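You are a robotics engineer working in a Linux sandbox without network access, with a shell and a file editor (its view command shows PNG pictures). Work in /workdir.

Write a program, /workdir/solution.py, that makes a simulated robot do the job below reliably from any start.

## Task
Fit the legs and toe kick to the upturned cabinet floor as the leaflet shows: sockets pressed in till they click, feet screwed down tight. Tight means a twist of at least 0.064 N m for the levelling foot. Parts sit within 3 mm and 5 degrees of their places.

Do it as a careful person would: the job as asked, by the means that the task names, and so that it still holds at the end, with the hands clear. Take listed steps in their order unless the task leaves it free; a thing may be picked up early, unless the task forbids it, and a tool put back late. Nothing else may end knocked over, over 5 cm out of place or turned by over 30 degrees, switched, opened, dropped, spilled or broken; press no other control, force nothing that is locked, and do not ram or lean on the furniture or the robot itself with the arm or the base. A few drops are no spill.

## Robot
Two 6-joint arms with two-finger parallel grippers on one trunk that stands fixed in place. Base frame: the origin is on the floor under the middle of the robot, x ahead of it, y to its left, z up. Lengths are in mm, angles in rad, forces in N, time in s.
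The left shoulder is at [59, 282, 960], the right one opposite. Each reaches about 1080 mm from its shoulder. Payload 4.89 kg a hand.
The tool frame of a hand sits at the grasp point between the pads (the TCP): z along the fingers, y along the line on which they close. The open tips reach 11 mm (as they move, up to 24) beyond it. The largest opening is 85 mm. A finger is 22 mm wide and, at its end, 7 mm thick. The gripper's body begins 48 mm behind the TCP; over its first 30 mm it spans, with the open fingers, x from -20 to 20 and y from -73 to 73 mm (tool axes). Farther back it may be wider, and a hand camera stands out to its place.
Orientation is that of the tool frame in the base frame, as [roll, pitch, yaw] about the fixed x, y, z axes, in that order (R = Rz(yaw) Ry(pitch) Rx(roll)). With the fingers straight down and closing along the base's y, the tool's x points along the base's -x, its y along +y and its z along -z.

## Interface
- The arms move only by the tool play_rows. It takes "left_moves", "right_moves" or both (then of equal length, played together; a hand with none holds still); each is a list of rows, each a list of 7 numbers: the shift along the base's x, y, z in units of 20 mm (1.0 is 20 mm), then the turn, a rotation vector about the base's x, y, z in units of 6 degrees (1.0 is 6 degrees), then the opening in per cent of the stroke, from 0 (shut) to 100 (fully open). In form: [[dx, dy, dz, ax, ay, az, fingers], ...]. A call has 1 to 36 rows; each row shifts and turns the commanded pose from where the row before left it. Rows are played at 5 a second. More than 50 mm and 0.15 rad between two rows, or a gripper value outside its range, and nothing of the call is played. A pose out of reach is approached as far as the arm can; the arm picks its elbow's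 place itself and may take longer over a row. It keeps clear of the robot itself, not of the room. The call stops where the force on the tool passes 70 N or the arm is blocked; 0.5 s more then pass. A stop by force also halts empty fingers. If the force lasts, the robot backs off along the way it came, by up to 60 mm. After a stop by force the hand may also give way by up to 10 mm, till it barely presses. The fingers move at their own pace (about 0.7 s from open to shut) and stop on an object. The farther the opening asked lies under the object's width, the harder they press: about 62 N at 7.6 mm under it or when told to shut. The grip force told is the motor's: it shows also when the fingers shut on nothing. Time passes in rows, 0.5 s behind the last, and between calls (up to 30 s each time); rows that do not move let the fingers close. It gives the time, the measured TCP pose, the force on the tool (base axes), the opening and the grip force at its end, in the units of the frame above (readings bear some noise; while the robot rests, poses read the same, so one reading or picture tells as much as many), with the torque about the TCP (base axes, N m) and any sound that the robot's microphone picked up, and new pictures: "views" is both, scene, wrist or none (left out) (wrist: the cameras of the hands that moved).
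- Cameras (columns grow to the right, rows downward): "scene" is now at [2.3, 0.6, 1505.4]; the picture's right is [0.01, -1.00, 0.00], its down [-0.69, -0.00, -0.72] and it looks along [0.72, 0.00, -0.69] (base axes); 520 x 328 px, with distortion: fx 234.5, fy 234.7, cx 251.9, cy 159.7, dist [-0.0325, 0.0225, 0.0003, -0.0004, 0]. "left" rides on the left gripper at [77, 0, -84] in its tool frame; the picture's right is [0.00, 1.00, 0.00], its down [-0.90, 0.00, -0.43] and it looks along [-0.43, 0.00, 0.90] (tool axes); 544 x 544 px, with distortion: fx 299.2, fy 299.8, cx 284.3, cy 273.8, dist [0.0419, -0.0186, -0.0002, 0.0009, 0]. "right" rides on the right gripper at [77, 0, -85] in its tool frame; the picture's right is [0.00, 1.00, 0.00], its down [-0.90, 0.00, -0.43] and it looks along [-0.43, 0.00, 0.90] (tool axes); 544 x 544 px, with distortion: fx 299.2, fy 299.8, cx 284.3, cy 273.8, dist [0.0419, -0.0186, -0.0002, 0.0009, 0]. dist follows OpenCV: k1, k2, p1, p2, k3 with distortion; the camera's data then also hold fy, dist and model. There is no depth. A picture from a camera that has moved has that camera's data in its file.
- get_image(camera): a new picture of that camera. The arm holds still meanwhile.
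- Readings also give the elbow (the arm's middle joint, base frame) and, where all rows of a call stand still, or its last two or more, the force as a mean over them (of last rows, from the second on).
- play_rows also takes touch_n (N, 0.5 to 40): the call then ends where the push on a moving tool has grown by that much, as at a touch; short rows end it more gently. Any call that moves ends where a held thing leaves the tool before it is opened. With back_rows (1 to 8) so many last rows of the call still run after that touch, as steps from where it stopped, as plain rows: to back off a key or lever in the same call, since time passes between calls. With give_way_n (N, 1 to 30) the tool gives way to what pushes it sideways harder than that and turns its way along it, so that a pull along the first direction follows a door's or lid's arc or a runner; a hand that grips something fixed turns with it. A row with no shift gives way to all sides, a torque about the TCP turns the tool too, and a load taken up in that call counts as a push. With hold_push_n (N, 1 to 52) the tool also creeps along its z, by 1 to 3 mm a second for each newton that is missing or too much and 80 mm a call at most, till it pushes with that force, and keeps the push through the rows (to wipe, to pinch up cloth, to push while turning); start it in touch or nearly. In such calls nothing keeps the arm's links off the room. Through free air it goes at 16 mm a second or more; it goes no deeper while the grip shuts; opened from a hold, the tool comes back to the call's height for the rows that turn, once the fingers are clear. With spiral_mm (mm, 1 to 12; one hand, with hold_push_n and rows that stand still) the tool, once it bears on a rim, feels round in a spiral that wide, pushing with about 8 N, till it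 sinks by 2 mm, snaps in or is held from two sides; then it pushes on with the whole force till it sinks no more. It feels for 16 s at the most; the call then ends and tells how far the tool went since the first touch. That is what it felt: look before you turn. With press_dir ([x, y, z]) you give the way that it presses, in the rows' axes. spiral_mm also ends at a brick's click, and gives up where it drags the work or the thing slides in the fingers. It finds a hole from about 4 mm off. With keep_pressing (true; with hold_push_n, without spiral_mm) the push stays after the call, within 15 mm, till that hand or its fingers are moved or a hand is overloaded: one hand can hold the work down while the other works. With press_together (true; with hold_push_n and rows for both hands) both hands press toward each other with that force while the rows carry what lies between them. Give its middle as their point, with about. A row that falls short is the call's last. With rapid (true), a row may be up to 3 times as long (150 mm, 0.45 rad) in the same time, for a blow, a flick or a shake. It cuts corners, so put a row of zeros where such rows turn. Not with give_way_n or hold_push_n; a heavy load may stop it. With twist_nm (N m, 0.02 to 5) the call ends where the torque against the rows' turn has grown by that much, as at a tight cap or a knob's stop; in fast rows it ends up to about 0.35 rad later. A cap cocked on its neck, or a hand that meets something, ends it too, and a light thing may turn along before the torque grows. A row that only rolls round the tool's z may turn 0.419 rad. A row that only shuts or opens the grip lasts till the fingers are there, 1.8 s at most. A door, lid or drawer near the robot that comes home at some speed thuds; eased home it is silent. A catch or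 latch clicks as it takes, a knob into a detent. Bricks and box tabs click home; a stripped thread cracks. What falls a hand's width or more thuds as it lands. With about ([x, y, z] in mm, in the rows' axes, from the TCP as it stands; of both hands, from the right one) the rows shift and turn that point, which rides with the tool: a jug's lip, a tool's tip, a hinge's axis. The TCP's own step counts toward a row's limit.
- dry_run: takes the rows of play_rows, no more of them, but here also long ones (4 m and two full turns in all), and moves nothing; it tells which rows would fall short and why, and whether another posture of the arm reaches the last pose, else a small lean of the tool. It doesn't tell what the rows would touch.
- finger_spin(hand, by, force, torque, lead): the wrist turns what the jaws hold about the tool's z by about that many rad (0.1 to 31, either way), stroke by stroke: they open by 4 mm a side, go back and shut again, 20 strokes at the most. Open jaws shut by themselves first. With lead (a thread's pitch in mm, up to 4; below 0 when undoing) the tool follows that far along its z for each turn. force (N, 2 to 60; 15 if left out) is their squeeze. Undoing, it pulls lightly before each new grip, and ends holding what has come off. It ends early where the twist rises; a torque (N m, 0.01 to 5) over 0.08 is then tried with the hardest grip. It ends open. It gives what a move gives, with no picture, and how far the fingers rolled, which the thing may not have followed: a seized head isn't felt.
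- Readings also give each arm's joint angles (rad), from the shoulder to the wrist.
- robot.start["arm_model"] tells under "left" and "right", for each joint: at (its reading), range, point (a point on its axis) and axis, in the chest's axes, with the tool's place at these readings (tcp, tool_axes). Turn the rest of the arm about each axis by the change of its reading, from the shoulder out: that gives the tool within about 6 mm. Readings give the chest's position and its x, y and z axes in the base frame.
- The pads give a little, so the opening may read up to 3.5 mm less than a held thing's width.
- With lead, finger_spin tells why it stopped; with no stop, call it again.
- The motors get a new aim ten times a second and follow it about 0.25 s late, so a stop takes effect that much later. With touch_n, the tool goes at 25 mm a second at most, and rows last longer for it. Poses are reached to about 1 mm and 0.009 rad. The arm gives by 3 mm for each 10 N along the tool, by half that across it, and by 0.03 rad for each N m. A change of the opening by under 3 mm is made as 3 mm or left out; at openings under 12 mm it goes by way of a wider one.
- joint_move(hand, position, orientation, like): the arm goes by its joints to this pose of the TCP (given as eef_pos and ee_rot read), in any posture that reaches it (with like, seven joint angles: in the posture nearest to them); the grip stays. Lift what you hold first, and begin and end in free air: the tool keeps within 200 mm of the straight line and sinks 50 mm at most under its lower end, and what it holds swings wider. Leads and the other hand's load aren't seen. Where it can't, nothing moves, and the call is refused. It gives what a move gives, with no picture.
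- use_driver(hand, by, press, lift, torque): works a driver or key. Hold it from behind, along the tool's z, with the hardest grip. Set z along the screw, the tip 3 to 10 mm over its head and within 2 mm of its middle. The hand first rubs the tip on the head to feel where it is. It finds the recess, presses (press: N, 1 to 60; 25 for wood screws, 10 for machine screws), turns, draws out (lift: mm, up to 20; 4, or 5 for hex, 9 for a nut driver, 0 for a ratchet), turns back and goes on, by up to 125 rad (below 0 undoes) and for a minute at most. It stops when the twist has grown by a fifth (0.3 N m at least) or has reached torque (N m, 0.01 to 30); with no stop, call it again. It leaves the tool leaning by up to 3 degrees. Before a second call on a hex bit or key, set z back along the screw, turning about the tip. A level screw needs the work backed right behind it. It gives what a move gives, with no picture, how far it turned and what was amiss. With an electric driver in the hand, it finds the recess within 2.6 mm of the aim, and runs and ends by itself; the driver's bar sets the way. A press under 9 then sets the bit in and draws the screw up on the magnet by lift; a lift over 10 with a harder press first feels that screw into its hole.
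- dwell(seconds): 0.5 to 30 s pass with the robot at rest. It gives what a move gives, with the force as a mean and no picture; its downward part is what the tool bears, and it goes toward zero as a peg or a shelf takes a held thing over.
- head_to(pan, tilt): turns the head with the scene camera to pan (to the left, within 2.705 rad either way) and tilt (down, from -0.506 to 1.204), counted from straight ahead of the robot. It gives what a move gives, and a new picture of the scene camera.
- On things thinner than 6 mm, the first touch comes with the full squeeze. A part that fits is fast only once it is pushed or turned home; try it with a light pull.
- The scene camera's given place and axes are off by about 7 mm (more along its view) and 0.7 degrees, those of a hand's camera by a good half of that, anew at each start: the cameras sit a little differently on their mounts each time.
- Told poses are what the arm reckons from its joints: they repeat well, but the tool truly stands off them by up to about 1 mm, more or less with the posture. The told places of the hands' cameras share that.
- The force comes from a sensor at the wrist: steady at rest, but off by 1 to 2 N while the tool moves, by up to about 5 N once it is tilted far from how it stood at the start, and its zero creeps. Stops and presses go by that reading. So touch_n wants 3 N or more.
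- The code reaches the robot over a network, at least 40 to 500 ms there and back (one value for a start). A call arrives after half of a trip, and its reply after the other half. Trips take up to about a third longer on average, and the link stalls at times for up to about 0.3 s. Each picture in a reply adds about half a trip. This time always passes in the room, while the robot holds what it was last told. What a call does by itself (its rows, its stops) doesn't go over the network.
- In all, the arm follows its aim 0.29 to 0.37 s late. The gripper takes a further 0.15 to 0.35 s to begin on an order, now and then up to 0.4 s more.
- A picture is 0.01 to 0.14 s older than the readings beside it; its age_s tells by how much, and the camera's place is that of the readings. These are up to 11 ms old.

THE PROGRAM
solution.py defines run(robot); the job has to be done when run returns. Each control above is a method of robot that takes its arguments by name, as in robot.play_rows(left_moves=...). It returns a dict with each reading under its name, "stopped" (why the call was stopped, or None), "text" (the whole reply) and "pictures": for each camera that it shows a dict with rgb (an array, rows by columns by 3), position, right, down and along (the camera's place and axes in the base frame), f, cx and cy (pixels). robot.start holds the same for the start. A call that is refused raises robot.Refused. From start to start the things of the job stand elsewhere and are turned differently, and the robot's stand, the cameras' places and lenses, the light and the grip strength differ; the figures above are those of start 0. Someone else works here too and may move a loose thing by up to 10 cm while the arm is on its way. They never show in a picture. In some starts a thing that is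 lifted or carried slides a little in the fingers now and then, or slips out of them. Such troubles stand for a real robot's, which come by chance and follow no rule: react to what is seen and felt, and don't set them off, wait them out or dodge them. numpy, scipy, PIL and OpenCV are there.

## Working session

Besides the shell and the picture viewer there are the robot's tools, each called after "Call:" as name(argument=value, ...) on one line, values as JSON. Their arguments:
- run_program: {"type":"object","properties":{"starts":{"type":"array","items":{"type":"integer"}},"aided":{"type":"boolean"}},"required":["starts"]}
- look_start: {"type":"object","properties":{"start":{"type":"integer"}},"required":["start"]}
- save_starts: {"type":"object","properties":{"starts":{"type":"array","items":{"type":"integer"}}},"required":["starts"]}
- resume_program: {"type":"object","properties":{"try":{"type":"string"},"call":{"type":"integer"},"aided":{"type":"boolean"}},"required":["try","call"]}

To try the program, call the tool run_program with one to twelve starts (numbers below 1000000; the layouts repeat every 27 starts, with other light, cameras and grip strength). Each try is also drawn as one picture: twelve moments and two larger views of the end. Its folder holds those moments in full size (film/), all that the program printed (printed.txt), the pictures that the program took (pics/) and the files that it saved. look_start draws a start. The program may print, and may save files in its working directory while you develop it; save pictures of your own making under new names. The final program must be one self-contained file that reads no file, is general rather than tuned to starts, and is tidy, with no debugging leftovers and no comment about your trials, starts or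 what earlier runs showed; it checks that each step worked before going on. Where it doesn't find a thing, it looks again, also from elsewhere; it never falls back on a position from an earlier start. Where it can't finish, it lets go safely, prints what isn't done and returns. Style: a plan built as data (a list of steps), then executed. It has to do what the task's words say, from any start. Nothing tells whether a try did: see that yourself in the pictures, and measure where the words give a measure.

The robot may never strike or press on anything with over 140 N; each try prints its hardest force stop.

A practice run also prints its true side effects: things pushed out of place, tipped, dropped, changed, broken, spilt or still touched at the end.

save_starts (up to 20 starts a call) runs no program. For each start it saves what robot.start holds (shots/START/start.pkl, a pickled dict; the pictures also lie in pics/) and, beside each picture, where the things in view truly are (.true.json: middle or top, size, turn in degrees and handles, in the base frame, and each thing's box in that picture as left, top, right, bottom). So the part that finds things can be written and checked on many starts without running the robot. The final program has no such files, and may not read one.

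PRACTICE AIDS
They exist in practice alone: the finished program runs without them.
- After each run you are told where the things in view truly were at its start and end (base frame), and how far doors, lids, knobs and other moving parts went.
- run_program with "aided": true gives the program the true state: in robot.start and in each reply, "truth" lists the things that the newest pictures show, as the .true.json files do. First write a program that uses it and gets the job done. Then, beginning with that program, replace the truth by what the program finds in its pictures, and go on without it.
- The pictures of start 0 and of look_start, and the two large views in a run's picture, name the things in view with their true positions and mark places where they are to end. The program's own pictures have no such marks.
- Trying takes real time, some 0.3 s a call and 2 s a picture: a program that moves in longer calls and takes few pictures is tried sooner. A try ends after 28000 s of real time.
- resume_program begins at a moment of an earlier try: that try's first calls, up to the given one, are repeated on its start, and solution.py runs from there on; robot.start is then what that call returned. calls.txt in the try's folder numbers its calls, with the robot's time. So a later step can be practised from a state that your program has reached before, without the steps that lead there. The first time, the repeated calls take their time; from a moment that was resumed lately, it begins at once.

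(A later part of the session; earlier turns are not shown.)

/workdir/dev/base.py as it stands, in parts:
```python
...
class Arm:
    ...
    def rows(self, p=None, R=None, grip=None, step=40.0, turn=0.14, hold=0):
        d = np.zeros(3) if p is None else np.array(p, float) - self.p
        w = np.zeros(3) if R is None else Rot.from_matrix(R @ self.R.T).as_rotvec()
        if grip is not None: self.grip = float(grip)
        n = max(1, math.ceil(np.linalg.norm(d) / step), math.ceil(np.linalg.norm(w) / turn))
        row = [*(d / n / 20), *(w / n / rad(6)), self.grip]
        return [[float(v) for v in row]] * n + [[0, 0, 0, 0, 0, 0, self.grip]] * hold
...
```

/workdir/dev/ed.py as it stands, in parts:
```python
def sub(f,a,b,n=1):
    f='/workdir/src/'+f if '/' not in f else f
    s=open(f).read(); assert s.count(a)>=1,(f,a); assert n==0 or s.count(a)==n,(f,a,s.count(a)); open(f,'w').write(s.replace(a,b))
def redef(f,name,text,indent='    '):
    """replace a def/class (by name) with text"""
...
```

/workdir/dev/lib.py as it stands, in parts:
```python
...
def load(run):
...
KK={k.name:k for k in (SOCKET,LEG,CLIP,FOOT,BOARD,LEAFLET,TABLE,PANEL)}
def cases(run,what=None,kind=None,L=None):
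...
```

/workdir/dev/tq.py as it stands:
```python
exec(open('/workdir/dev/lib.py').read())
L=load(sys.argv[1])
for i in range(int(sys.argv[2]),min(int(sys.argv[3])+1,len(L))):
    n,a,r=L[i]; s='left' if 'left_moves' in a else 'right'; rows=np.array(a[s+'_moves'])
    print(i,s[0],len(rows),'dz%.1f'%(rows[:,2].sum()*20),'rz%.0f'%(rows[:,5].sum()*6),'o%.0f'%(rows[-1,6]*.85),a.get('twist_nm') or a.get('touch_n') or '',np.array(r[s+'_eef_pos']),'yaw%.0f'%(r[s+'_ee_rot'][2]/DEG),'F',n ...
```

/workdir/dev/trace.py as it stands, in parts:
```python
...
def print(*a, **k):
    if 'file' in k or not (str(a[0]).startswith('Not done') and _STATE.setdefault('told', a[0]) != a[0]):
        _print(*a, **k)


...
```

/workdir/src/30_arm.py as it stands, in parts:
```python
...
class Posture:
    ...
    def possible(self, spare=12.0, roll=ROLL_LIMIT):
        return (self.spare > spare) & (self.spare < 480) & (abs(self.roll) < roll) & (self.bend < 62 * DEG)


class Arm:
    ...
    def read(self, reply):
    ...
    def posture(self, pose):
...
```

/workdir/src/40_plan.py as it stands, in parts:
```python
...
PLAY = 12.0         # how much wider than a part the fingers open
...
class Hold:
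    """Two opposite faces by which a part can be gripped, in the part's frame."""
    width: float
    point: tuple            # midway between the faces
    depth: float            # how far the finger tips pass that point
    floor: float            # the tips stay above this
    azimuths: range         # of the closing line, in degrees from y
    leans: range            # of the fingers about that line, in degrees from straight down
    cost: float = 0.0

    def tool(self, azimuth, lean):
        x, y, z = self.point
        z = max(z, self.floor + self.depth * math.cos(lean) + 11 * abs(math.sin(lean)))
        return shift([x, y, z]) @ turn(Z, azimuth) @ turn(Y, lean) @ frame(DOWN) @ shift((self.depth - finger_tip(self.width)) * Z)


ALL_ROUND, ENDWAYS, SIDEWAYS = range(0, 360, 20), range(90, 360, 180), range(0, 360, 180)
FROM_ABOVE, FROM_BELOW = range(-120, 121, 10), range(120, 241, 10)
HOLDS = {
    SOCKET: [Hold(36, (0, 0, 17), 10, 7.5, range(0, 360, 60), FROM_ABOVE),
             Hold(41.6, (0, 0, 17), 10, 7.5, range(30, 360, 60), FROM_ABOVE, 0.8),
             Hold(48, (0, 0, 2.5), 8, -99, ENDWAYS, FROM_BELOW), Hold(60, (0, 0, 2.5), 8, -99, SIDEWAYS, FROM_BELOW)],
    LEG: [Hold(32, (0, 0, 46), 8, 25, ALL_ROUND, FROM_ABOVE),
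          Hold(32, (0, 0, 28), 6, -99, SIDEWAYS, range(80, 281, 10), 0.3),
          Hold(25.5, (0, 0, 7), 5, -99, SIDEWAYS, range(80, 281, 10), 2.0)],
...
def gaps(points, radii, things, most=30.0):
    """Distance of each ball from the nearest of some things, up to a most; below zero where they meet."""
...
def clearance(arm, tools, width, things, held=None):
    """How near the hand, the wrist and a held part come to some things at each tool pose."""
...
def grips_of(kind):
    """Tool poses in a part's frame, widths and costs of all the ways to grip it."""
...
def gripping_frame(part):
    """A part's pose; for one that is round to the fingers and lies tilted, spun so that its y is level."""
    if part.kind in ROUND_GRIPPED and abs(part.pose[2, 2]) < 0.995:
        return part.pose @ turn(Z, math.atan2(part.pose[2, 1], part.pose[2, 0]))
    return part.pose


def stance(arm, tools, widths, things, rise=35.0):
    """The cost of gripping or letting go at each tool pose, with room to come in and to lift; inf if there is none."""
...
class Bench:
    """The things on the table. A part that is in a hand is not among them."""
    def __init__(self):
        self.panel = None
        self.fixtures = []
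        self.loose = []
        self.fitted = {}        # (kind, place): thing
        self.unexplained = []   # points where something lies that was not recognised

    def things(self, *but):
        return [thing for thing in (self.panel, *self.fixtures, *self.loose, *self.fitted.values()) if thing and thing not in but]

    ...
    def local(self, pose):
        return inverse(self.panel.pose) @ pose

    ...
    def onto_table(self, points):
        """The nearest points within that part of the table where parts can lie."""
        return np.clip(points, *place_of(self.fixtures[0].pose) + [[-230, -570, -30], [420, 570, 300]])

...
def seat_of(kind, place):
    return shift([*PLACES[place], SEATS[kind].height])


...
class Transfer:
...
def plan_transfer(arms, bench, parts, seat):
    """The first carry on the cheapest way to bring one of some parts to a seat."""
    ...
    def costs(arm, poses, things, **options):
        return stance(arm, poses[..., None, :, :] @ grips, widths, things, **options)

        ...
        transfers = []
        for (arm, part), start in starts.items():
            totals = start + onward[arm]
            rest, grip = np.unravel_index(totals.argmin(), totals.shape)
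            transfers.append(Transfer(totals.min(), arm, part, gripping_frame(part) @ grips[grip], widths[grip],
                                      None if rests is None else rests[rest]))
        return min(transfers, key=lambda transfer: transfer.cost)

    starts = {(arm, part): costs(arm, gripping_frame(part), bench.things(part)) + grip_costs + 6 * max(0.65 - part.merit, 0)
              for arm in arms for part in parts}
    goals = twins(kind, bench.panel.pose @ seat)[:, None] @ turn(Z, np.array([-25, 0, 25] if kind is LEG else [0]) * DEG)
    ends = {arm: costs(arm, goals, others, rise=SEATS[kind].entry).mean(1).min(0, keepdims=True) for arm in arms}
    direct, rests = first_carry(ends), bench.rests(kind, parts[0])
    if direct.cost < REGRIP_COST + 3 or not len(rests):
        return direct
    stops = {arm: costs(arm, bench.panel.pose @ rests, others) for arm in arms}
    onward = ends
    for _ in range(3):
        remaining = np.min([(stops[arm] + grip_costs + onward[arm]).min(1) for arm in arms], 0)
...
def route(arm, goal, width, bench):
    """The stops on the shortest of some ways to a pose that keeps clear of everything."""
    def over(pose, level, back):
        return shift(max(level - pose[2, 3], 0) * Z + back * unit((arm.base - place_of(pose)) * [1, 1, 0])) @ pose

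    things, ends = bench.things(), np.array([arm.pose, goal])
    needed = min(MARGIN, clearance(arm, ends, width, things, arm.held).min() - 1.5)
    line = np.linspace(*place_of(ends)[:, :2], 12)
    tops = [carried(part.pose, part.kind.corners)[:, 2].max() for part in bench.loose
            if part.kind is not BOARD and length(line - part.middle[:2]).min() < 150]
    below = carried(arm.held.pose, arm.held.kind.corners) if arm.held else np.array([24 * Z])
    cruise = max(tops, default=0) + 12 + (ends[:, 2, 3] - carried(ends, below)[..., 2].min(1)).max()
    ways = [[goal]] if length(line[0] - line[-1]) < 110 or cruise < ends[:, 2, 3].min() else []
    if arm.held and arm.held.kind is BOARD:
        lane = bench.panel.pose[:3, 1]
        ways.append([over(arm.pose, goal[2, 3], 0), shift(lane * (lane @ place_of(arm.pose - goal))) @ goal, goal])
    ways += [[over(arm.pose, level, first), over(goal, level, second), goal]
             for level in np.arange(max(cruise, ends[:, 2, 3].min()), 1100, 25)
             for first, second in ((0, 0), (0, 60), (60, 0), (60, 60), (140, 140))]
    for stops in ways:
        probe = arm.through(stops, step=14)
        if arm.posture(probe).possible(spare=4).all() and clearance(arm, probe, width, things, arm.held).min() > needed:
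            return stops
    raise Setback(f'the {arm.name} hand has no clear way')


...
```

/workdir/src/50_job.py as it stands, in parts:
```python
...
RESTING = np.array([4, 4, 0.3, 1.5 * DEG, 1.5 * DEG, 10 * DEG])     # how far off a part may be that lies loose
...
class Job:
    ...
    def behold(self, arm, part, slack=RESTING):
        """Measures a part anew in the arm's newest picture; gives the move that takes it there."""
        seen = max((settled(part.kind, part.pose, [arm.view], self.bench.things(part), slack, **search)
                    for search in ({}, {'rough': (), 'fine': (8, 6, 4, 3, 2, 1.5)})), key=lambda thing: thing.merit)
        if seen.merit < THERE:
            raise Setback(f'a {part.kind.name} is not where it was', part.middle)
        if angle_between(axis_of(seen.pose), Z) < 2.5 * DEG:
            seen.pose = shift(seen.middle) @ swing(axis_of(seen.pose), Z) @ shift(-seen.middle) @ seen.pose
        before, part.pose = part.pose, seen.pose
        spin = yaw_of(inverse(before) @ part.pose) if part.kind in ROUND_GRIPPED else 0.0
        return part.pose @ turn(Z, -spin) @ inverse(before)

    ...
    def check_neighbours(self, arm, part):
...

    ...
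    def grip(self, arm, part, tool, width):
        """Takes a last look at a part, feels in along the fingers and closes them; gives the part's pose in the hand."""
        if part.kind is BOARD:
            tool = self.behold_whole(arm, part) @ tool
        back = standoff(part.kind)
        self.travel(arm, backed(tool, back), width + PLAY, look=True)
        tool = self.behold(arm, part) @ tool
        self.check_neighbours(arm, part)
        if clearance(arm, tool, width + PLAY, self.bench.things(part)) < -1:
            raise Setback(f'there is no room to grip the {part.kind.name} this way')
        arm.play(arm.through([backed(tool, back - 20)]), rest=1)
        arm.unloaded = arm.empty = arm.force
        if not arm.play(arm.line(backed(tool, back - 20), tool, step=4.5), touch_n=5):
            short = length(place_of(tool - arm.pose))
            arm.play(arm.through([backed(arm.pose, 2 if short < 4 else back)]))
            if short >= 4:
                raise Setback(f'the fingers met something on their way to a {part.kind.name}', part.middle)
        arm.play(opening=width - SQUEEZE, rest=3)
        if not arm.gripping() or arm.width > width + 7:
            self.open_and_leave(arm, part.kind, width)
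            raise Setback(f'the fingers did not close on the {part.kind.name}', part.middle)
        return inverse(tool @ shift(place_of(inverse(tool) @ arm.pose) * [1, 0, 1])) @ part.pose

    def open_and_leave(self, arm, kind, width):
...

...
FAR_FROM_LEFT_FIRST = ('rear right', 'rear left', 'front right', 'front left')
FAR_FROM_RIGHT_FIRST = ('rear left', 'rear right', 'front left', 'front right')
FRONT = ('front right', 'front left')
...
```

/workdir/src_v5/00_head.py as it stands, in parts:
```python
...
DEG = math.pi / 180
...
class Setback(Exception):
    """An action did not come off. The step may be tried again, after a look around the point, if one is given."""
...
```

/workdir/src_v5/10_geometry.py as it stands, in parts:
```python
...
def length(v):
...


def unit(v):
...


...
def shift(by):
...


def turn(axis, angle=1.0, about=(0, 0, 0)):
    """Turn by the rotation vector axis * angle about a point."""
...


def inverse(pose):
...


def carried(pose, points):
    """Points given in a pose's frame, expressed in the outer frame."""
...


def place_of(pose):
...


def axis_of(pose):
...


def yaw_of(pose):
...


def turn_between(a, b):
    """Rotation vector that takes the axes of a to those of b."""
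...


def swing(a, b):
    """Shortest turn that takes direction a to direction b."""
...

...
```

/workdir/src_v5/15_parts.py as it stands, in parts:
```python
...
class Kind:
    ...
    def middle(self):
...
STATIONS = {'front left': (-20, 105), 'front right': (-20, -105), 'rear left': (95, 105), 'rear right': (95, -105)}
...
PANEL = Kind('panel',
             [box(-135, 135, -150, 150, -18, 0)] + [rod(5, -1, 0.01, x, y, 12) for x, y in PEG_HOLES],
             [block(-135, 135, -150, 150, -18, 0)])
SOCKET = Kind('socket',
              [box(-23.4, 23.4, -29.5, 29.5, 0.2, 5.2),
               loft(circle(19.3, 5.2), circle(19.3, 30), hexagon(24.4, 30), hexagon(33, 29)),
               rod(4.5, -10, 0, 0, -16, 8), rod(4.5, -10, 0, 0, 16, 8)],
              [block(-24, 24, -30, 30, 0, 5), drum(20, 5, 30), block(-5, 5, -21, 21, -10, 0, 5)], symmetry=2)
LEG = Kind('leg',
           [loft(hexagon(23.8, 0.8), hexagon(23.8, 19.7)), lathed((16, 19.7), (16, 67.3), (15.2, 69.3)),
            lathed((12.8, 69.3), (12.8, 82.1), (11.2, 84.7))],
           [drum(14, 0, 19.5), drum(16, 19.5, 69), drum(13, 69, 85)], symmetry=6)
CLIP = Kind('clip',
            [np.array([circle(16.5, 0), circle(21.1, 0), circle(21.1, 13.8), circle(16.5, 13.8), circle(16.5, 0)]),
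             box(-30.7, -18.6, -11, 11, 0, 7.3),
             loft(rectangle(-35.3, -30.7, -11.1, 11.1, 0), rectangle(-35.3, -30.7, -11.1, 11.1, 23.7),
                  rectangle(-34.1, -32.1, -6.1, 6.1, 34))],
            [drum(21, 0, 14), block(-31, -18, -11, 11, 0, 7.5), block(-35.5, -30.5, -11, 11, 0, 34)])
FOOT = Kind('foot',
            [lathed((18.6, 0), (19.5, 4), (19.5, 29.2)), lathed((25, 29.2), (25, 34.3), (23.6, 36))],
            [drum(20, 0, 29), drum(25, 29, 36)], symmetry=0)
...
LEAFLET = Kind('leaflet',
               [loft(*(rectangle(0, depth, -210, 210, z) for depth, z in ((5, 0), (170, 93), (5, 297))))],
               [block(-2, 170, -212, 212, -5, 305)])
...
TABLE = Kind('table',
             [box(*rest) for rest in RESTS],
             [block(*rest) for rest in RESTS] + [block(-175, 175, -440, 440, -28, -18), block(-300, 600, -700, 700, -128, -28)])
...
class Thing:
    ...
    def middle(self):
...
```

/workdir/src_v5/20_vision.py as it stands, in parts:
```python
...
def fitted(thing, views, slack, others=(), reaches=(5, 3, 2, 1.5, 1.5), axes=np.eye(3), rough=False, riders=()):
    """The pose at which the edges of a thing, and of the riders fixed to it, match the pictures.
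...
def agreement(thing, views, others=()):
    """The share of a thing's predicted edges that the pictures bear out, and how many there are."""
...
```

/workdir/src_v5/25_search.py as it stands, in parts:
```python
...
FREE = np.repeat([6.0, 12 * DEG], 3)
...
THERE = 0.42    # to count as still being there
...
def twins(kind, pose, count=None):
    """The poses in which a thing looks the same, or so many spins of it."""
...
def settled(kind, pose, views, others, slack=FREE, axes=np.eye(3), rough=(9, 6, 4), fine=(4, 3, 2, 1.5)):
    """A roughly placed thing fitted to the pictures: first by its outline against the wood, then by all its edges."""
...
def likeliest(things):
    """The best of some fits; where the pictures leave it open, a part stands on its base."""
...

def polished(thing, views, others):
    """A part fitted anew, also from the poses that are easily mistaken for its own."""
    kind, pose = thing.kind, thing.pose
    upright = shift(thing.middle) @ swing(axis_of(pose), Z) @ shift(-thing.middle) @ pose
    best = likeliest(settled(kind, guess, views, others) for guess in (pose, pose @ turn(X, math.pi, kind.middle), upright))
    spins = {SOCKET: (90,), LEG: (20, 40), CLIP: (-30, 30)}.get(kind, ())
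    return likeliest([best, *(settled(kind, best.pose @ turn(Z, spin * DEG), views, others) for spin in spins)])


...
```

```bash
cd /workdir && cp -r src src_v6pre && python - <<'E'
exec(open('/workdir/dev/ed.py').read())
redef('25_search.py','polished','''
def respun(part, views, others, slack=FREE):
    """A clip's ring fits the pictures at any spin, so its tongue is looked for all round."""
    def evidence(thing):
        share, edges = agreement(thing, views, others)
        return (share - THERE) * edges * (1.2 if thing is part else 1)

    spins = twins(CLIP, part.pose, 18)[1:] if part.kind is CLIP and part.merit > THERE else []
    return max([part, *(settled(CLIP, pose, views, others, slack, rough=(), fine=(8, 4, 2, 1.5)) for pose in spins)], key=evidence)


def polished(thing, views, others):
    """A part fitted anew, also from the poses that are easily mistaken for its own."""
    kind, pose = thing.kind, thing.pose
    upright = shift(thing.middle) @ swing(axis_of(pose), Z) @ shift(-thing.middle) @ pose
    best = likeliest(settled(kind, guess, views, others) for guess in (pose, pose @ turn(X, math.pi, kind.middle), upright))
    spins = {SOCKET: (90,), LEG: (20, 40), CLIP: (-30, 30)}.get(kind, ())
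    best = likeliest([best, *(settled(kind, best.pose @ turn(Z, spin * DEG), views, others) for spin in spins)])
    return respun(best, views, others)
''','')
sub('50_job.py','''        seen = max((settled(part.kind, part.pose, [arm.view], self.bench.things(part), slack, **search)
                    for search in ({}, {'rough': (), 'fine': (8, 6, 4, 3, 2, 1.5)})), key=lambda thing: thing.merit)
        if seen.merit''','''        others = self.bench.things(part)
        seen = max((settled(part.kind, part.pose, [arm.view], others, slack, **search)
                    for search in ({}, {'rough': (), 'fine': (8, 6, 4, 3, 2, 1.5)})), key=lambda thing: thing.merit)
        seen = respun(seen, [arm.view], others, slack)
        if seen.merit''')
E
cat > /tmp/b.py <<'E'
exec(open('/workdir/dev/lib.py').read())
from multiprocessing import Pool
def one(run):
    out=[]
    try: C=cases(run,kind='clip',what='behold')
    except Exception as e: return out
    for c in C:
        if 'view' not in c: continue
        v,o=c['view'],c['others']
        slack=c['extra'][0] if c['extra'] else RESTING
        cur=max((settled(CLIP,c['pose'],[v],o,slack,**s) for s in ({},{'rough':(),'fine':(8,6,4,3,2,1.5)})),key=lambda t:t.merit)
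        t1=time.time(); best=respun(cur,[v],o,slack)
        out.append((run,c['n'],cur.merit,best.merit,best is not cur,yaw_of(inverse(cur.pose)@best.pose)/DEG,length(best.middle-cur.middle),time.time()-t1,np.round(slack,1)))
    return out
runs=[os.path.basename(d) for d in sorted(glob.glob('/workdir/runs/0*')) if int(os.path.basename(d)[:3]) in (14,15,16,17,21,22)]
with Pool(2) as p: R=sum(p.map(one,runs),[])
print(len(R),np.mean([r[7] for r in R]))
for r in R:
    if r[4]: print(r[:2],np.round(r[2:8],2),r[8])
E
time python /tmp/b.py
```

```text
381 0.6554980278015137
('022_start3', 159) [ 0.71  0.87  1.   39.83  4.84  0.39] [4.  4.  0.3 0.  0.  0.2]
('022_start3', 170) [ 0.69  0.85  1.   40.    4.87  0.39] [4.  4.  0.3 0.  0.  0.2]
('022_start3', 171) [ 0.69  0.84  1.   39.46  4.71  0.39] [4.  4.  0.3 0.  0.  0.2]
('022_start3', 181) [ 0.72  0.85  1.   38.75  4.64  0.4 ] [4.  4.  0.3 0.  0.  0.2]
('022_start3', 191) [ 0.7   0.84  1.   39.29  4.71  0.4 ] [4.  4.  0.3 0.  0.  0.2]
('022_start3', 201) [ 0.69  0.84  1.   40.31  4.79  0.4 ] [4.  4.  0.3 0.  0.  0.2]
('022_start3', 211) [ 0.71  0.85  1.   39.5   4.73  0.4 ] [4.  4.  0.3 0.  0.  0.2]
('022_start3', 221) [ 0.69  0.86  1.   39.57  4.74  0.4 ] [4.  4.  0.3 0.  0.  0.2]
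('022_start3', 231) [ 0.7   0.87  1.   39.29  4.72  0.39] [4.  4.  0.3 0.  0.  0.2]
('022_start3', 241) [ 0.71  0.85  1.   39.08  4.69  0.41] [4.  4.  0.3 0.  0.  0.2]
real	2m43.335s
user	5m15.783s
sys	0m3.268s
```

```bash
cd /workdir && cat > dev/mc.py <<'E'
exec(open('/workdir/dev/lib.py').read())
from multiprocessing import Pool
class R0:
    start=load('022_start0')[0][2]|{'pictures':{}}
ARMS=[Arm(R0,'left'),Arm(R0,'right')]
def bench_of(c):
    b=Bench(); b.panel=Thing(PANEL,c['panel'])
    b.fitted={(KK[k],p):Thing(KK[k],T) for k,p,T in c['fitted']}
    b.fixtures=[t for t in c['others'] if t.kind in (TABLE,LEAFLET)]
    b.loose=[t for t in c['others'] if t.kind not in (TABLE,LEAFLET,PANEL) and not any(np.allclose(t.pose,f.pose) for f in b.fitted.values())]
    return b
def dropped(kind,b,near,rng):
    """random resting pose (fixed attitude, lowered until it touches)"""
    for _ in range(100):
        tilt=rng.choice({SOCKET:(0,98,-98,180,25),LEG:(-90,-90,-90,0,180),CLIP:(0,-90,160),FOOT:(0,-77,180)}[kind])
        xy=near[:2]+rng.normal(0,70,2)
        if (b.onto_table(np.r_[xy,760])[:2]!=xy).any(): continue
        pose=turn(Z,rng.uniform(0,6.28))@turn(Y,tilt*DEG)@shift(-kind.middle)
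        low=carried(pose,kind.corners)[:,2].min()
        for z in (740,750,762,768):
            P=shift([*xy,z+0.3-low])@pose
            pts=carried(P,kind.cloud); g=gaps(pts,0,b.things())
            if g.min()>0 :
                mid=carried(P,kind.middle[None])[0]
                if gaps(np.array([[*mid[:2],z-1.0]]),0,b.things())[0]<0: return Thing(kind,P),tilt
                break
    return None,None
def one(job):
    run,seed=job
    rng=np.random.default_rng(seed); out=[]
    for c in cases(run,what='pick'):
        if c['kind']=='toe kick' or rng.random()>0.6: continue
        b=bench_of(c); kind=c['thing'].kind
        part,tilt=dropped(kind,b,c['thing'].middle,rng)
        if part is None: continue
        b.loose.append(part)
        place=[p for p in (FRONT if kind is CLIP else STATIONS) if (kind,p) not in b.fitted]
        order={SOCKET:FAR_FROM_LEFT_FIRST,CLIP:FRONT}.get(kind,FAR_FROM_RIGHT_FIRST)
        place=[p for p in order if p in place]
        if not place: continue
        t=plan_transfer(ARMS,b,[part],seat_of(kind,place[0]))
        grips,widths,gc=grips_of(kind)
        first=min(stance(a,gripping_frame(part)@grips,widths,b.things(part)).min() for a in ARMS)
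        near=gaps(carried(part.pose,kind.cloud),0,[x for x in b.things(part) if x.kind not in (TABLE,PANEL)]).min()
        out.append((run,c['n'],kind.name,int(tilt),t.cost,first,np.round(part.middle),np.round(place_of(b.local(shift(part.middle)))),round(near)))
    return out
if __name__=='__main__':
    runs=[os.path.basename(d) for d in sorted(glob.glob('/workdir/runs/0*')) if int(os.path.basename(d)[:3]) in (17,21)]
    with Pool(2) as p: R=sum(p.map(one,[(r,i) for i,r in enumerate(runs)]),[])
    import collections
    T=collections.defaultdict(list)
    for r in R: T[r[2],r[3]].append(np.isfinite(r[4]))
    for k in sorted(T): print(k,sum(T[k]),len(T[k]))
    for r in R:
        if not np.isfinite(r[4]): print(*r)
E
time python dev/mc.py
```

```text
Still running in the background as job /tmp/bash_jobs.1000/fd77a71e9422 (pid 10169).
```

```bash
cat /tmp/bash_jobs.1000/fd77a71e9422/stdout /tmp/bash_jobs.1000/fd77a71e9422/stderr
```

```text
('clip', -90) 14 16
('clip', 0) 5 5
('clip', 160) 0 9
('foot', -77) 20 22
('foot', 0) 21 21
('foot', 180) 11 13
('leg', -90) 27 32
('leg', 0) 15 15
('leg', 180) 17 22
('socket', -98) 5 5
('socket', 0) 16 16
('socket', 25) 8 8
('socket', 98) 11 13
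('socket', 180) 16 17
017_start104 143 clip 160 inf 1.8451790659184175 [993. 221. 748.] [215. 243. -20.] 11
017_start104 155 clip 160 inf inf [1102.  308.  748.] [330. 329. -20.] 30
017_start107 117 leg -90 inf inf [1083. -295.  756.] [ 309. -325.  -12.] 30
017_start107 158 clip 160 inf 2.2287222691187067 [1031.  421.  748.] [255. 392. -20.] 30
017_start83 82 socket 98 inf inf [1043.  230.  763.] [270. 250.  -5.] 30
017_start83 158 clip 160 inf 0.9306141254895832 [924. 202. 758.] [146. 223. -10.] 30
017_start84 83 leg 180 inf 0.36937189881294097 [ 818. -503.  782.] [  -8. -481.   14.] 30
017_start88 140 clip 160 inf 1.5469594497229973 [919. 187. 758.] [141. 258. -10.] 11
017_start91 112 leg -90 inf inf [ 790. -270.  766.] [  17. -300.   -1.] 30
017_start91 123 leg -90 inf inf [1106. -297.  756.] [ 334. -326.  -12.] 30
017_start95 153 clip 160 inf 0.9599934558278025 [910. 225. 758.] [138. 195. -10.] 30
017_start95 175 foot 180 inf 0.37552140001691814 [ 604. -481.  758.] [-173. -509.  -10.] 30
017_start98 63 socket 98 inf inf [572. 398. 763.] [-203.  368.   -5.] 30
017_start98 79 socket 180 inf 2.5059046845965116 [1034.  298.  760.] [257. 269.  -8.] 18
017_start98 133 leg -90 inf inf [1051. -254.  756.] [ 279. -283.  -11.] 30
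021_start110 159 clip 160 inf 1.1593895849259743 [929. 183. 758.] [153. 203. -10.] 27
021_start112 175 clip 160 inf 2.4508984050637017 [951. 289. 758.] [175. 359. -10.] 26
021_start118 132 leg 180 inf 1.2123842941656626 [ 978. -257.  782.] [ 203. -288.   15.] 30
021_start121 120 leg 180 inf 1.8116522960930854 [1045. -335.  782.] [ 220. -315.   14.] 30
021_start123 155 clip -90 inf inf [1157.  290.  768.] [386. 359.   1.] 30
021_start124 132 leg 180 inf 0.4398443998903299 [ 883. -255.  804.] [  59. -236.   37.] 30
021_start129 161 foot -77 inf inf [ 772. -401.  772.] [  -1. -379.    4.] 3
021_start131 159 clip 160 inf 0.6505148938089547 [867. 287. 758.] [ 93. 309. -10.] 30
021_start131 170 foot -77 inf inf [ 737. -369.  772.] [ -38. -347.    4.] 2
021_start131 181 foot 180 inf 0.3758901332311256 [ 607. -384.  768.] [-169. -361.    0.] 30
021_start132 94 leg 180 inf 0.42817193322877306 [ 888. -445.  792.] [ 115. -425.   25.] 5
021_start132 128 leg -90 inf inf [1135. -284.  756.] [ 363. -260.  -12.] 8
021_start132 172 clip -90 inf inf [1144.  373.  768.] [374. 392.   1.] 30

real	14m56.542s
user	29m33.602s
sys	0m1.427s
```

```bash
cd /workdir && cat > /tmp/c.py <<'E'
__name__='x'
exec(open('/workdir/dev/mc.py').read())
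c=[c for c in cases('022_start0',what='pick')][-1]
b=bench_of(c)
u=np.array([969,-326,778.])-[970.6,-368.8,778.3]; u=unit(u)
def lying(mid,yaw): return shift(mid)@turn(Z,yaw)@turn(Y,90*DEG)@shift(-LEG.middle)
def test(P):
    part=Thing(LEG,P); b.loose.append(part)
    grips,widths,gc=grips_of(LEG)
    first=[stance(a,gripping_frame(part)@grips,widths,b.things(part)).min() for a in ARMS]
    t=plan_transfer(ARMS,b,[part],seat_of(LEG,'front right')) if np.isfinite(min(first)) else None
    b.loose.remove(part); return round(min(first),1), t and round(t.cost,1)
P=lying([969,-326,778.3],math.atan2(u[1],u[0]))
def allt():
    t0=time.time()
    print(len(grips_of(LEG)[0]),test(P),[test(lying([x,y,z],a*DEG)) for x,y,z in ((1030,-300,756.3),(1090,-300,756.3)) for a in (0,45,70,90,-70)],time.time()-t0)
allt()
for extra in ([Hold(32,(0,0,46),4,25,[a+b for a in (0,180) for b in (-28,-20,-12,12,20,28)],range(50,131,10),1.5),Hold(32,(0,0,46),4,25,[a+b for a in (0,180) for b in (-28,-20,-12,12,20,28)],range(-130,-49,10),1.5)],):
    HOLDS[LEG]+=extra; grips_of.cache_clear(); allt()
E
python /tmp/c.py
```

```text
534 (np.float64(inf), None) [(np.float64(inf), None), (np.float64(inf), None), (np.float64(inf), None), (np.float64(inf), None), (np.float64(inf), None), (np.float64(inf), None), (np.float64(3.6), np.float64(17.6)), (np.float64(inf), None), (np.float64(inf), None), (np.float64(inf), None)] 3.6150312423706055
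750 (np.float64(1.1), np.float64(9.0)) [(np.float64(inf), None), (np.float64(inf), None), (np.float64(3.6), np.float64(16.6)), (np.float64(inf), None), (np.float64(3.6), np.float64(16.6)), (np.float64(inf), None), (np.float64(3.6), np.float64(17.6)), (np.float64(inf), None), (np.float64(inf), None), (np.float64(inf), None)] 18.132654905319214
```

```bash
cd /workdir && python - <<'E'
exec(open('/workdir/dev/ed.py').read())
sub('40_plan.py','''FROM_ABOVE, FROM_BELOW = range(-120, 121, 10), range(120, 241, 10)
''','''ASKEW = [side + off for side in SIDEWAYS for off in (-28, -20, -12, 12, 20, 28)]
FROM_ABOVE, FROM_BELOW = range(-120, 121, 10), range(120, 241, 10)
ACROSS = [lean for lean in FROM_ABOVE if abs(lean) >= 60]
''')
sub('40_plan.py','''          Hold(32, (0, 0, 28), 6, -99''','''          Hold(32, (0, 0, 46), 4, 25, ASKEW, ACROSS, 1.5),
          Hold(32, (0, 0, 28), 6, -99''')
sub('40_plan.py','''    azimuths: range         # of the closing line, in degrees from y
    leans: range            # of''','''    azimuths: list          # of the closing line, in degrees from y
    leans: list             # of''')
E
python dev/tq.py 022_start8 283 291; python dev/tq.py 022_start8 298 306; grep "^\[30[0-9]" runs/022_start8/trace.txt | cut -c1-150 | head; python - <<'E'
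exec(open('/workdir/dev/lib.py').read())
L=load('022_start8')
for i in (302,303):
    a=L[i][1]; rows=np.array(a.get('right_moves') or a['left_moves'])
    print(np.round(np.array(L[i-1][2]['right_eef_pos'])+20*np.cumsum(rows[:,:3],0))[::2].tolist())
E
```

```text
283 r 8 dz0.3 rz-0 o85  [ 653.6 -541.7  964.7] yaw-180 F [-1.4  1.9  0.6] T [-0.27 -0.17  0.  ] w 85.1 
284 r 8 dz-102.8 rz-1 o62  [ 589.5 -472.5  862.5] yaw179 F [0.  1.6 0.1] T [-0.21  0.   -0.01] w 61.2 
285 r 3 dz-20.3 rz0 o62  [ 592.3 -470.7  841.9] yaw180 F [-0.5  1.3 -0.2] T [-0.16 -0.06  0.01] w 61.2 
286 r 13 dz-48.9 rz-0 o62 5 [ 602.2 -471.8  792.7] yaw179 F [-1.4  1.5  0.8] T [-0.2  -0.17  0.01] w 61.2 
287 r 3 dz0.0 rz0 o40  [ 602.1 -471.9  792.9] yaw179 F [-1.   1.3  0.4] T [-0.21 -0.13  0.01] w 49.2 
288 r 5 dz14.0 rz0 o40  [ 601.9 -471.7  806.9] yaw179 F [-1.2  2.  -0.3] T [-0.29 -0.13 -0.04] w 49.2 
289 r 3 dz11.0 rz-0 o40  [ 602.5 -472.5  818.2] yaw179 F [-1.   2.5 -0.6] T [-0.35 -0.12 -0.05] w 49.2 
290 r 5 dz35.8 rz0 o59  [ 557.5 -467.6  854.5] yaw179 F [-0.7  1.9  0. ] T [-0.26 -0.1  -0.03] w 59.6 
291 r 3 dz0.0 rz0 o40  [ 557.6 -467.6  854.5] yaw179 F [-0.5  1.6 -0.1] T [-0.23 -0.07 -0.02] w 40.7 
298 r 3 dz-20.1 rz-0 o62  [ 632.7 -374.6  842.3] yaw178 F [-0.9  2.3 -0.2] T [-0.32 -0.08 -0.03] w 62.1 
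299 r 13 dz-49.6 rz-0 o62 5 [ 641.8 -375.1  792.6] yaw178 F [-1.5  1.4  1. ] T [-0.2  -0.16 -0.01] w 62.1 
300 r 3 dz0.0 rz0 o40  [ 641.7 -375.1  792.9] yaw178 F [-1.8  1.6  0.8] T [-0.22 -0.22 -0.01] w 49.7 
301 r 5 dz14.0 rz0 o40  [ 641.8 -375.   806.2] yaw178 F [-0.8  1.7 -1. ] T [-0.22 -0.11 -0.04] w 49.7 
302 r 3 dz11.7 rz0 o40  [ 641.5 -374.8  817.8] yaw178 F [-0.9  1.9 -0.4] T [-0.26 -0.14 -0.02] w 49.7 
303 r 36 dz97.8 rz26 o40  [778.  -14.3 915.3] yaw-156 F [-0.5  1.7 -0.8] T [-0.23 -0.05 -0.04] w 49.7 
304 r 13 dz14.7 rz4 o40  [836.7  94.3 929.6] yaw-152 F [-1.1  1.6 -1.4] T [-0.2  -0.15 -0.03] w 49.7 
305 r 7 dz-15.0 rz-2 o40  [867.   32.9 914.9] yaw-153 F [-1.1  2.8 -0.1] T [-0.39 -0.1  -0.04] w 49.7 
306 r 8 dz-20.3 rz-1 o40 4 [866.9  33.2 899.6] yaw-154 F [-1.1  2.1  0.2] T [-0.32 -0.16 -0.03] w 49.7 row 8 
[302 899]   lifted w 49.7
[304 911]   gauge [-0.2  0.4  0.1] [-0.1  0.   2.1] merit 0.79
[304 911]   track [-0.4  0.1 -0.6] [ 0.   0.1 -0.1] merit 0.81 n 56
[305 914]   lined up lean 10 part (95.1 104.3 89.0 y30.0 t0.0)
[306 916]   lower short -0.0 F [ 0.  -0.7  0.3] stopped in row 8 (ri 
[306 916]   insert True [ 0.  -0.1 -0. ] [ 0.3 -0.  -0. ]
[308 920]   track [-0.1 -0.6 -0. ] [ 0.  -0.   0.2] merit 0.88 n 73
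[308 920]   behold foot [ 0.3  0.4 -0.1] [-0. -0.  1.] merit 0.79 local (95.4 104.7 88.9 y31.0 t0.0)
[308 920]   accepted
[308 920] == set on the rear right foot
[[642.0, -375.0, 809.0], [642.0, -375.0, 818.0]]
[[637.0, -375.0, 822.0], [617.0, -377.0, 838.0], [597.0, -378.0, 854.0], [582.0, -379.0, 866.0], [592.0, -360.0, 869.0], [606.0, -335.0, 872.0], [620.0, -309.0, 876.0], [633.0, -283.0, 879.0], [647.0, -258.0, 883.0], [661.0, -232.0, 886.0], [675.0, -207.0, 890.0], [688.0, -181.0, 893.0], [702.0, -155.0, 897.0], [716.0, -130.0, 900.0], [730.0, -104.0, 903.0], [744.0, -78.0, 907.0], [757.0, -53.0, 910.0], [771.0, -27.0, 914.0]]
```

```bash
cd /workdir && python - <<'E'
exec(open('/workdir/dev/ed.py').read())
sub('40_plan.py','''    """The stops on the shortest of some ways to a pose that keeps clear of everything."""
    def over(pose, level, back):
        return shift(max(level - pose[2, 3], 0) * Z + back * unit((arm.base - place_of(pose)) * [1, 1, 0])) @ pose
''','''    """The stops on the shortest of some ways to a pose that keeps clear of everything, and a held part over the table."""
    def over(pose, level, back):
        by = max(level - pose[2, 3], 0) * Z + back * unit((arm.base - place_of(pose)) * [1, 1, 0])
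        if arm.held:
            by[0] = max(by[0], min(bench.panel.pose[0, 3] - 140 - pose[0, 3], 0))
        return shift(by) @ pose
''')
sub('40_plan.py','''        self.unexplained = []   # points where something lies that was not recognised
''','''        self.unexplained = []   # points where something lies that was not recognised
        self.misses = []        # tool poses at which a grip has failed
''')
sub('40_plan.py','''    starts = {(arm, part): costs(arm, gripping_frame(part), bench.things(part)) + grip_costs + 6 * max(0.65 - part.merit, 0)
              for arm in arms for part in parts}
''','''    def doubts(part):
        tools = gripping_frame(part) @ grips
        repeats = sum((length(place_of(tools - miss)) < 30) & (abs(tools[:, :3, 1] @ miss[:3, 1]) > 0.9) for miss in bench.misses)
        return 6 * max(0.65 - part.merit, 0) + 2 * repeats

    starts = {(arm, part): costs(arm, gripping_frame(part), bench.things(part)) + grip_costs + doubts(part)
              for arm in arms for part in parts}
''')
sub('50_job.py','''        tool = self.behold(arm, part) @ tool
        self.check_neighbours(arm, part)
        if clearance(arm, tool, width + PLAY, self.bench.things(part)) < -1:
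            raise Setback(f'there is no room to grip the {part.kind.name} this way')
''','''        tool = self.behold(arm, part) @ tool
        self.check_neighbours(arm, part)
        if not arm.posture(tool).possible(spare=4) or clearance(arm, tool, width + PLAY, self.bench.things(part)) < -1:
            raise Setback(f'there is no room to grip the {part.kind.name} this way')
''')
sub('50_job.py','''            if short >= 4:
                raise''','''            if short >= 4:
                self.bench.misses.append(tool)
                raise''')
sub('50_job.py','''            self.open_and_leave(arm, part.kind, width)
            raise Setback(f'the fingers did not close''','''            self.bench.misses.append(tool)
            self.open_and_leave(arm, part.kind, width)
            raise Setback(f'the fingers did not close''')
E
grep -n "ROLL_LIMIT" src/*.py; grep -n "022_start10" -r /dev/null; dev/tr.sh 022_start10 24 34 200; dev/tr.sh 022_start10 240 249 200; dev/tr.sh 022_start8 105 112 200
```

```text
src/30_arm.py:5:ROLL_LIMIT = 170 * DEG
src/30_arm.py:20:    def possible(self, spare=12.0, roll=ROLL_LIMIT):
src/40_plan.py:343:        free = (arm.posture(tools).possible(spare=15, roll=ROLL_LIMIT - 8 * DEG)
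[24 112]   behold socket [-0.8  2.3 -0. ] [ 0.6  0.5 -0.2] merit 0.68 local (-114.6 227.0 -7.4 y-0.4 t0.0)
[29 122]   lifted w 36.0
[31 131]   gauge [0. 0. 0.] [0. 0. 0.] merit 0.08
[31 131]   !! line_up Setback the socket does not sit in the fingers as it should 
[31 131]   RECOVER the socket does not sit in the fingers as it should
[32 137]   gauge [0. 0. 0.] [0. 0. 0.] merit 0.05
[32 137]   track [-0.2  1.4 -0.4] [-0.  -0.  -0.2] merit 0.80 n 85
[33 140]   lined up lean 10 part (-90.0 -0.0 10.0 y-0.0 t0.0)
[34 143]   lower short 16.5 F [-0.5  0.2  0.7] stopped in row 10 (r 
[241 729]   track [ 0.2 -0.7 -0.4] [0.  0.  0.2] merit 0.78 n 66
[241 729]   behold foot [-0.3  0.2 -0.6] [-0.  -0.  -1.2] merit 0.74 local (94.7 -104.3 88.4 y-1.2 t0.0)
[241 729]   accepted
[241 729] == set on the front left foot
[241 729]   pick right foot (884.1 -381.8 750.3 y4.0 t0.4) lean 10 w 49.5 cost 1.1 
[242 734]   behold foot [-0.5  0.2 -0. ] [ 0.3  0.4 -1.1] merit 0.75 local (107.4 -410.7 -17.2 y2.9 t0.0)
[247 744]   !! pick_up Setback the fingers did not close on the foot 
[247 744]   RECOVER the fingers did not close on the foot
[247 744]   look_around [ 884. -382.  768.]
[106 350]   lifted w 36.1
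[107 358]   gauge [-4.6 -6.5  0. ] [ 0.   0.1 -0.1] merit 0.31
[107 358]   track [-1.2  0.1 -0.3] [ 0.   0.  -0.2] merit 0.71 n 71
[109 363]   !! line_up Setback the right hand was stopped on its way 
[109 363]   RECOVER the right hand was stopped on its way
[110 369]   gauge [ 3.2  4.7 -6.5] [11.1 -6.4  0.3] merit 0.47
[110 369]   track [-0.5 -0.5  0.2] [-0.  -0.   0.1] merit 0.78 n 55
[111 372]   lined up lean 3 part (-90.0 0.0 10.0 y-0.0 t0.0)
```

```bash
cd /workdir && python - <<'E'
exec(open('/workdir/dev/ed.py').read())
sub('50_job.py','''        if not arm.posture(tool).possible(spare=4) or clearance(arm, tool, width + PLAY, self.bench.things(part)) < -1:
            raise Setback(f'there is no room to grip the {part.kind.name} this way')
''','''        if (length(turn_between(arm.pose, tool)) > 25 * DEG or not arm.posture(tool).possible(spare=4)
                or clearance(arm, tool, width + PLAY, self.bench.things(part)) < -1):
            raise Setback(f'the {part.kind.name} cannot be gripped this way')
''')
E
cat src/*.py | awk 'length>120' | wc -l; for f in src/*.py; do awk -v f=$(basename $f) 'length>120{print f":"NR": "$0}' $f; done
```

```text
37
15_parts.py:78:              [box(-8, 8, -150, 150, 0, 103), box(8, 16.3, -119.5, -90, 40.5, 62.5), box(8, 16.3, 90, 119.5, 40.5, 62.5)],
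15_parts.py:87:              [block(*rest) for rest in RESTS] + [block(-175, 175, -440, 440, -28, -18), block(-300, 600, -700, 700, -128, -28)])
20_vision.py:102:         profile = np.atleast_3d(sum(self.sample(image, lines + aside * along[:, None], how) for aside in (-1.5, 0, 1.5)) / 3)
20_vision.py:142:                 levers.append(np.c_[lever @ axes, np.cross(points - middle, lever) @ axes, ((points - middle) * lever).sum(1)])
20_vision.py:170:     return np.stack(np.meshgrid(np.arange(low[0], high[0], 2.0), np.arange(low[1], high[1], 2.0), [z], indexing='ij'), -1)[:, :, 0]
20_vision.py:178:         match = cv2.filter2D(plan.astype(np.float32), -1, pattern((cells @ turn(Z, yaw)[:3, :3])[..., :2]).astype(np.float32),
20_vision.py:219:             matches.append((view, carried(inverse(pose), points), pixels + offsets[:, None] * normals, normals, strengths))
25_search.py:53:     bounds = np.concatenate([(lump[view.lookup(view.grey, lump)] @ some.T).max(0, initial=-1e4) for view, some in zip(views, normals)])
25_search.py:58:     extents = np.concatenate([(part @ corners.T).max(1) for part in np.array_split(extents, 20)]).reshape(len(poses), -1)
25_search.py:115:     return max([part, *(settled(CLIP, pose, views, others, slack, rough=(), fine=(8, 4, 2, 1.5)) for pose in spins)], key=evidence)
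25_search.py:122:     best = likeliest(settled(kind, guess, views, others) for guess in (pose, pose @ turn(X, math.pi, kind.middle), upright))
25_search.py:139:     """A held part fitted to a picture. It can slide and turn between the pads, but is believed to only on good evidence."""
25_search.py:151:         return [shift(axes @ [x, 0, z]) @ turn(closing, tilt * DEG, grasp) @ load.pose for x, z in slides for tilt in tilts]
25_search.py:174:         guesses += [fitted(Thing(BOARD, foot @ turn(Z, facing)), views, STANDING, others, (10, 8, 5, 3)) for facing in (0, math.pi)]
30_arm.py:98:         rows = np.c_[np.diff(place_of(poses), axis=0) / 20, turn_between(poses[:-1], poses[1:]) / (6 * DEG), 100 * openings / OPEN]
30_arm.py:101:             self.read(self.robot.play_rows(**{self.name + '_moves': rows[first:first + 36].tolist()}, **options, **views))
40_plan.py:22:         return shift([x, y, z]) @ turn(Z, azimuth) @ turn(Y, lean) @ frame(DOWN) @ shift((self.depth - finger_tip(self.width)) * Z)
40_plan.py:42:     BOARD: [Hold(16, (0, 0, 56), 17, 0, ENDWAYS, range(-20, 21, 10)), Hold(16, (0, 0, 80), 17, 0, ENDWAYS, range(-40, 41, 10), 2.0)],
40_plan.py:91:             room = np.minimum(room, gaps(carried(backed(tools, back), balls[:, :3]), balls[:, 3], [Thing(kind, np.eye(4))]).min(1))
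40_plan.py:111:     for width, (extra, back) in itertools.product(np.unique(widths), ((PLAY, 0), (0, 0), (PLAY, 20), (PLAY, 45), (PLAY, STANDOFF))):
40_plan.py:157:         return [thing for thing in (self.panel, *self.fixtures, *self.loose, *self.fitted.values()) if thing and thing not in but]
40_plan.py:262:         repeats = sum((length(place_of(tools - miss)) < 30) & (abs(tools[:, :3, 1] @ miss[:3, 1]) > 0.9) for miss in bench.misses)
40_plan.py:267:     goals = twins(kind, bench.panel.pose @ seat)[:, None] @ turn(Z, np.array([-25, 0, 25] if kind is LEG else [0]) * DEG)
40_plan.py:282:     """The stops on the shortest of some ways to a pose that keeps clear of everything, and a held part over the table."""
40_plan.py:321:         merits.append(view.sight(point, things + ([arm.load(pose)] if arm.held else [])) * steepness - length(offset) / 2000)
50_job.py:78:             return not arm.stopped and load[2] < -BOARD_WEIGHT / 2 and length(load[:2]) < 2.5 and abs(arm.torque[2]) < 0.3
50_job.py:92:         """Stands the toe kick on what is under it, lowers the loosened fingers until the palm meets it, and lifts it again."""
50_job.py:204:             if other is not part and length(other.middle - part.middle) < 130 and arm.view.sight(other.middle, others) > 0.6:
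50_job.py:218:         """Takes a last look at a part, feels in along the fingers and closes them; gives the part's pose in the hand."""
50_job.py:279:         """Measures the held part and its place in one picture and brings it over it; gives the tool pose that puts it in."""
50_job.py:294:             seen = fitted(support, [arm.view], [1, 1, 0.2, 0.4 * DEG, 0.4 * DEG, DEG], [*bench.things(), arm.load()], (3, 2, 1.5))
50_job.py:338:             return 'snap' in arm.heard if kind is SOCKET else arm.load().pose[2, 3] - PANEL_TOP < seat.height + seat.entered
50_job.py:387:                     and angle_between(axis_of(error), Z) < 5 * DEG and abs(spin) < (4 if kind in (SOCKET, BOARD) else 31) * DEG):
50_job.py:413:         """Screws a foot down in strokes about its own axis, and at the thread's end in small steps until the wrist feels the twist."""
50_job.py:435:             if angle - strokes.last < 0.06 or (feeling and gripped_at - angle > 0.6):   # the torque's zero drifts as the hand turns
50_job.py:445:             stiff, tight = stiff or halted, feeling and (halted or arm.torque[2] - untwisted > (TIGHT if left < 0 else 2 * TIGHT))
50_job.py:505:     *(Step(f'screw down the {place} foot', Job.tighten, (place,)) for place in sorted(STATIONS, key=lambda place: 'left' in place)),
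```

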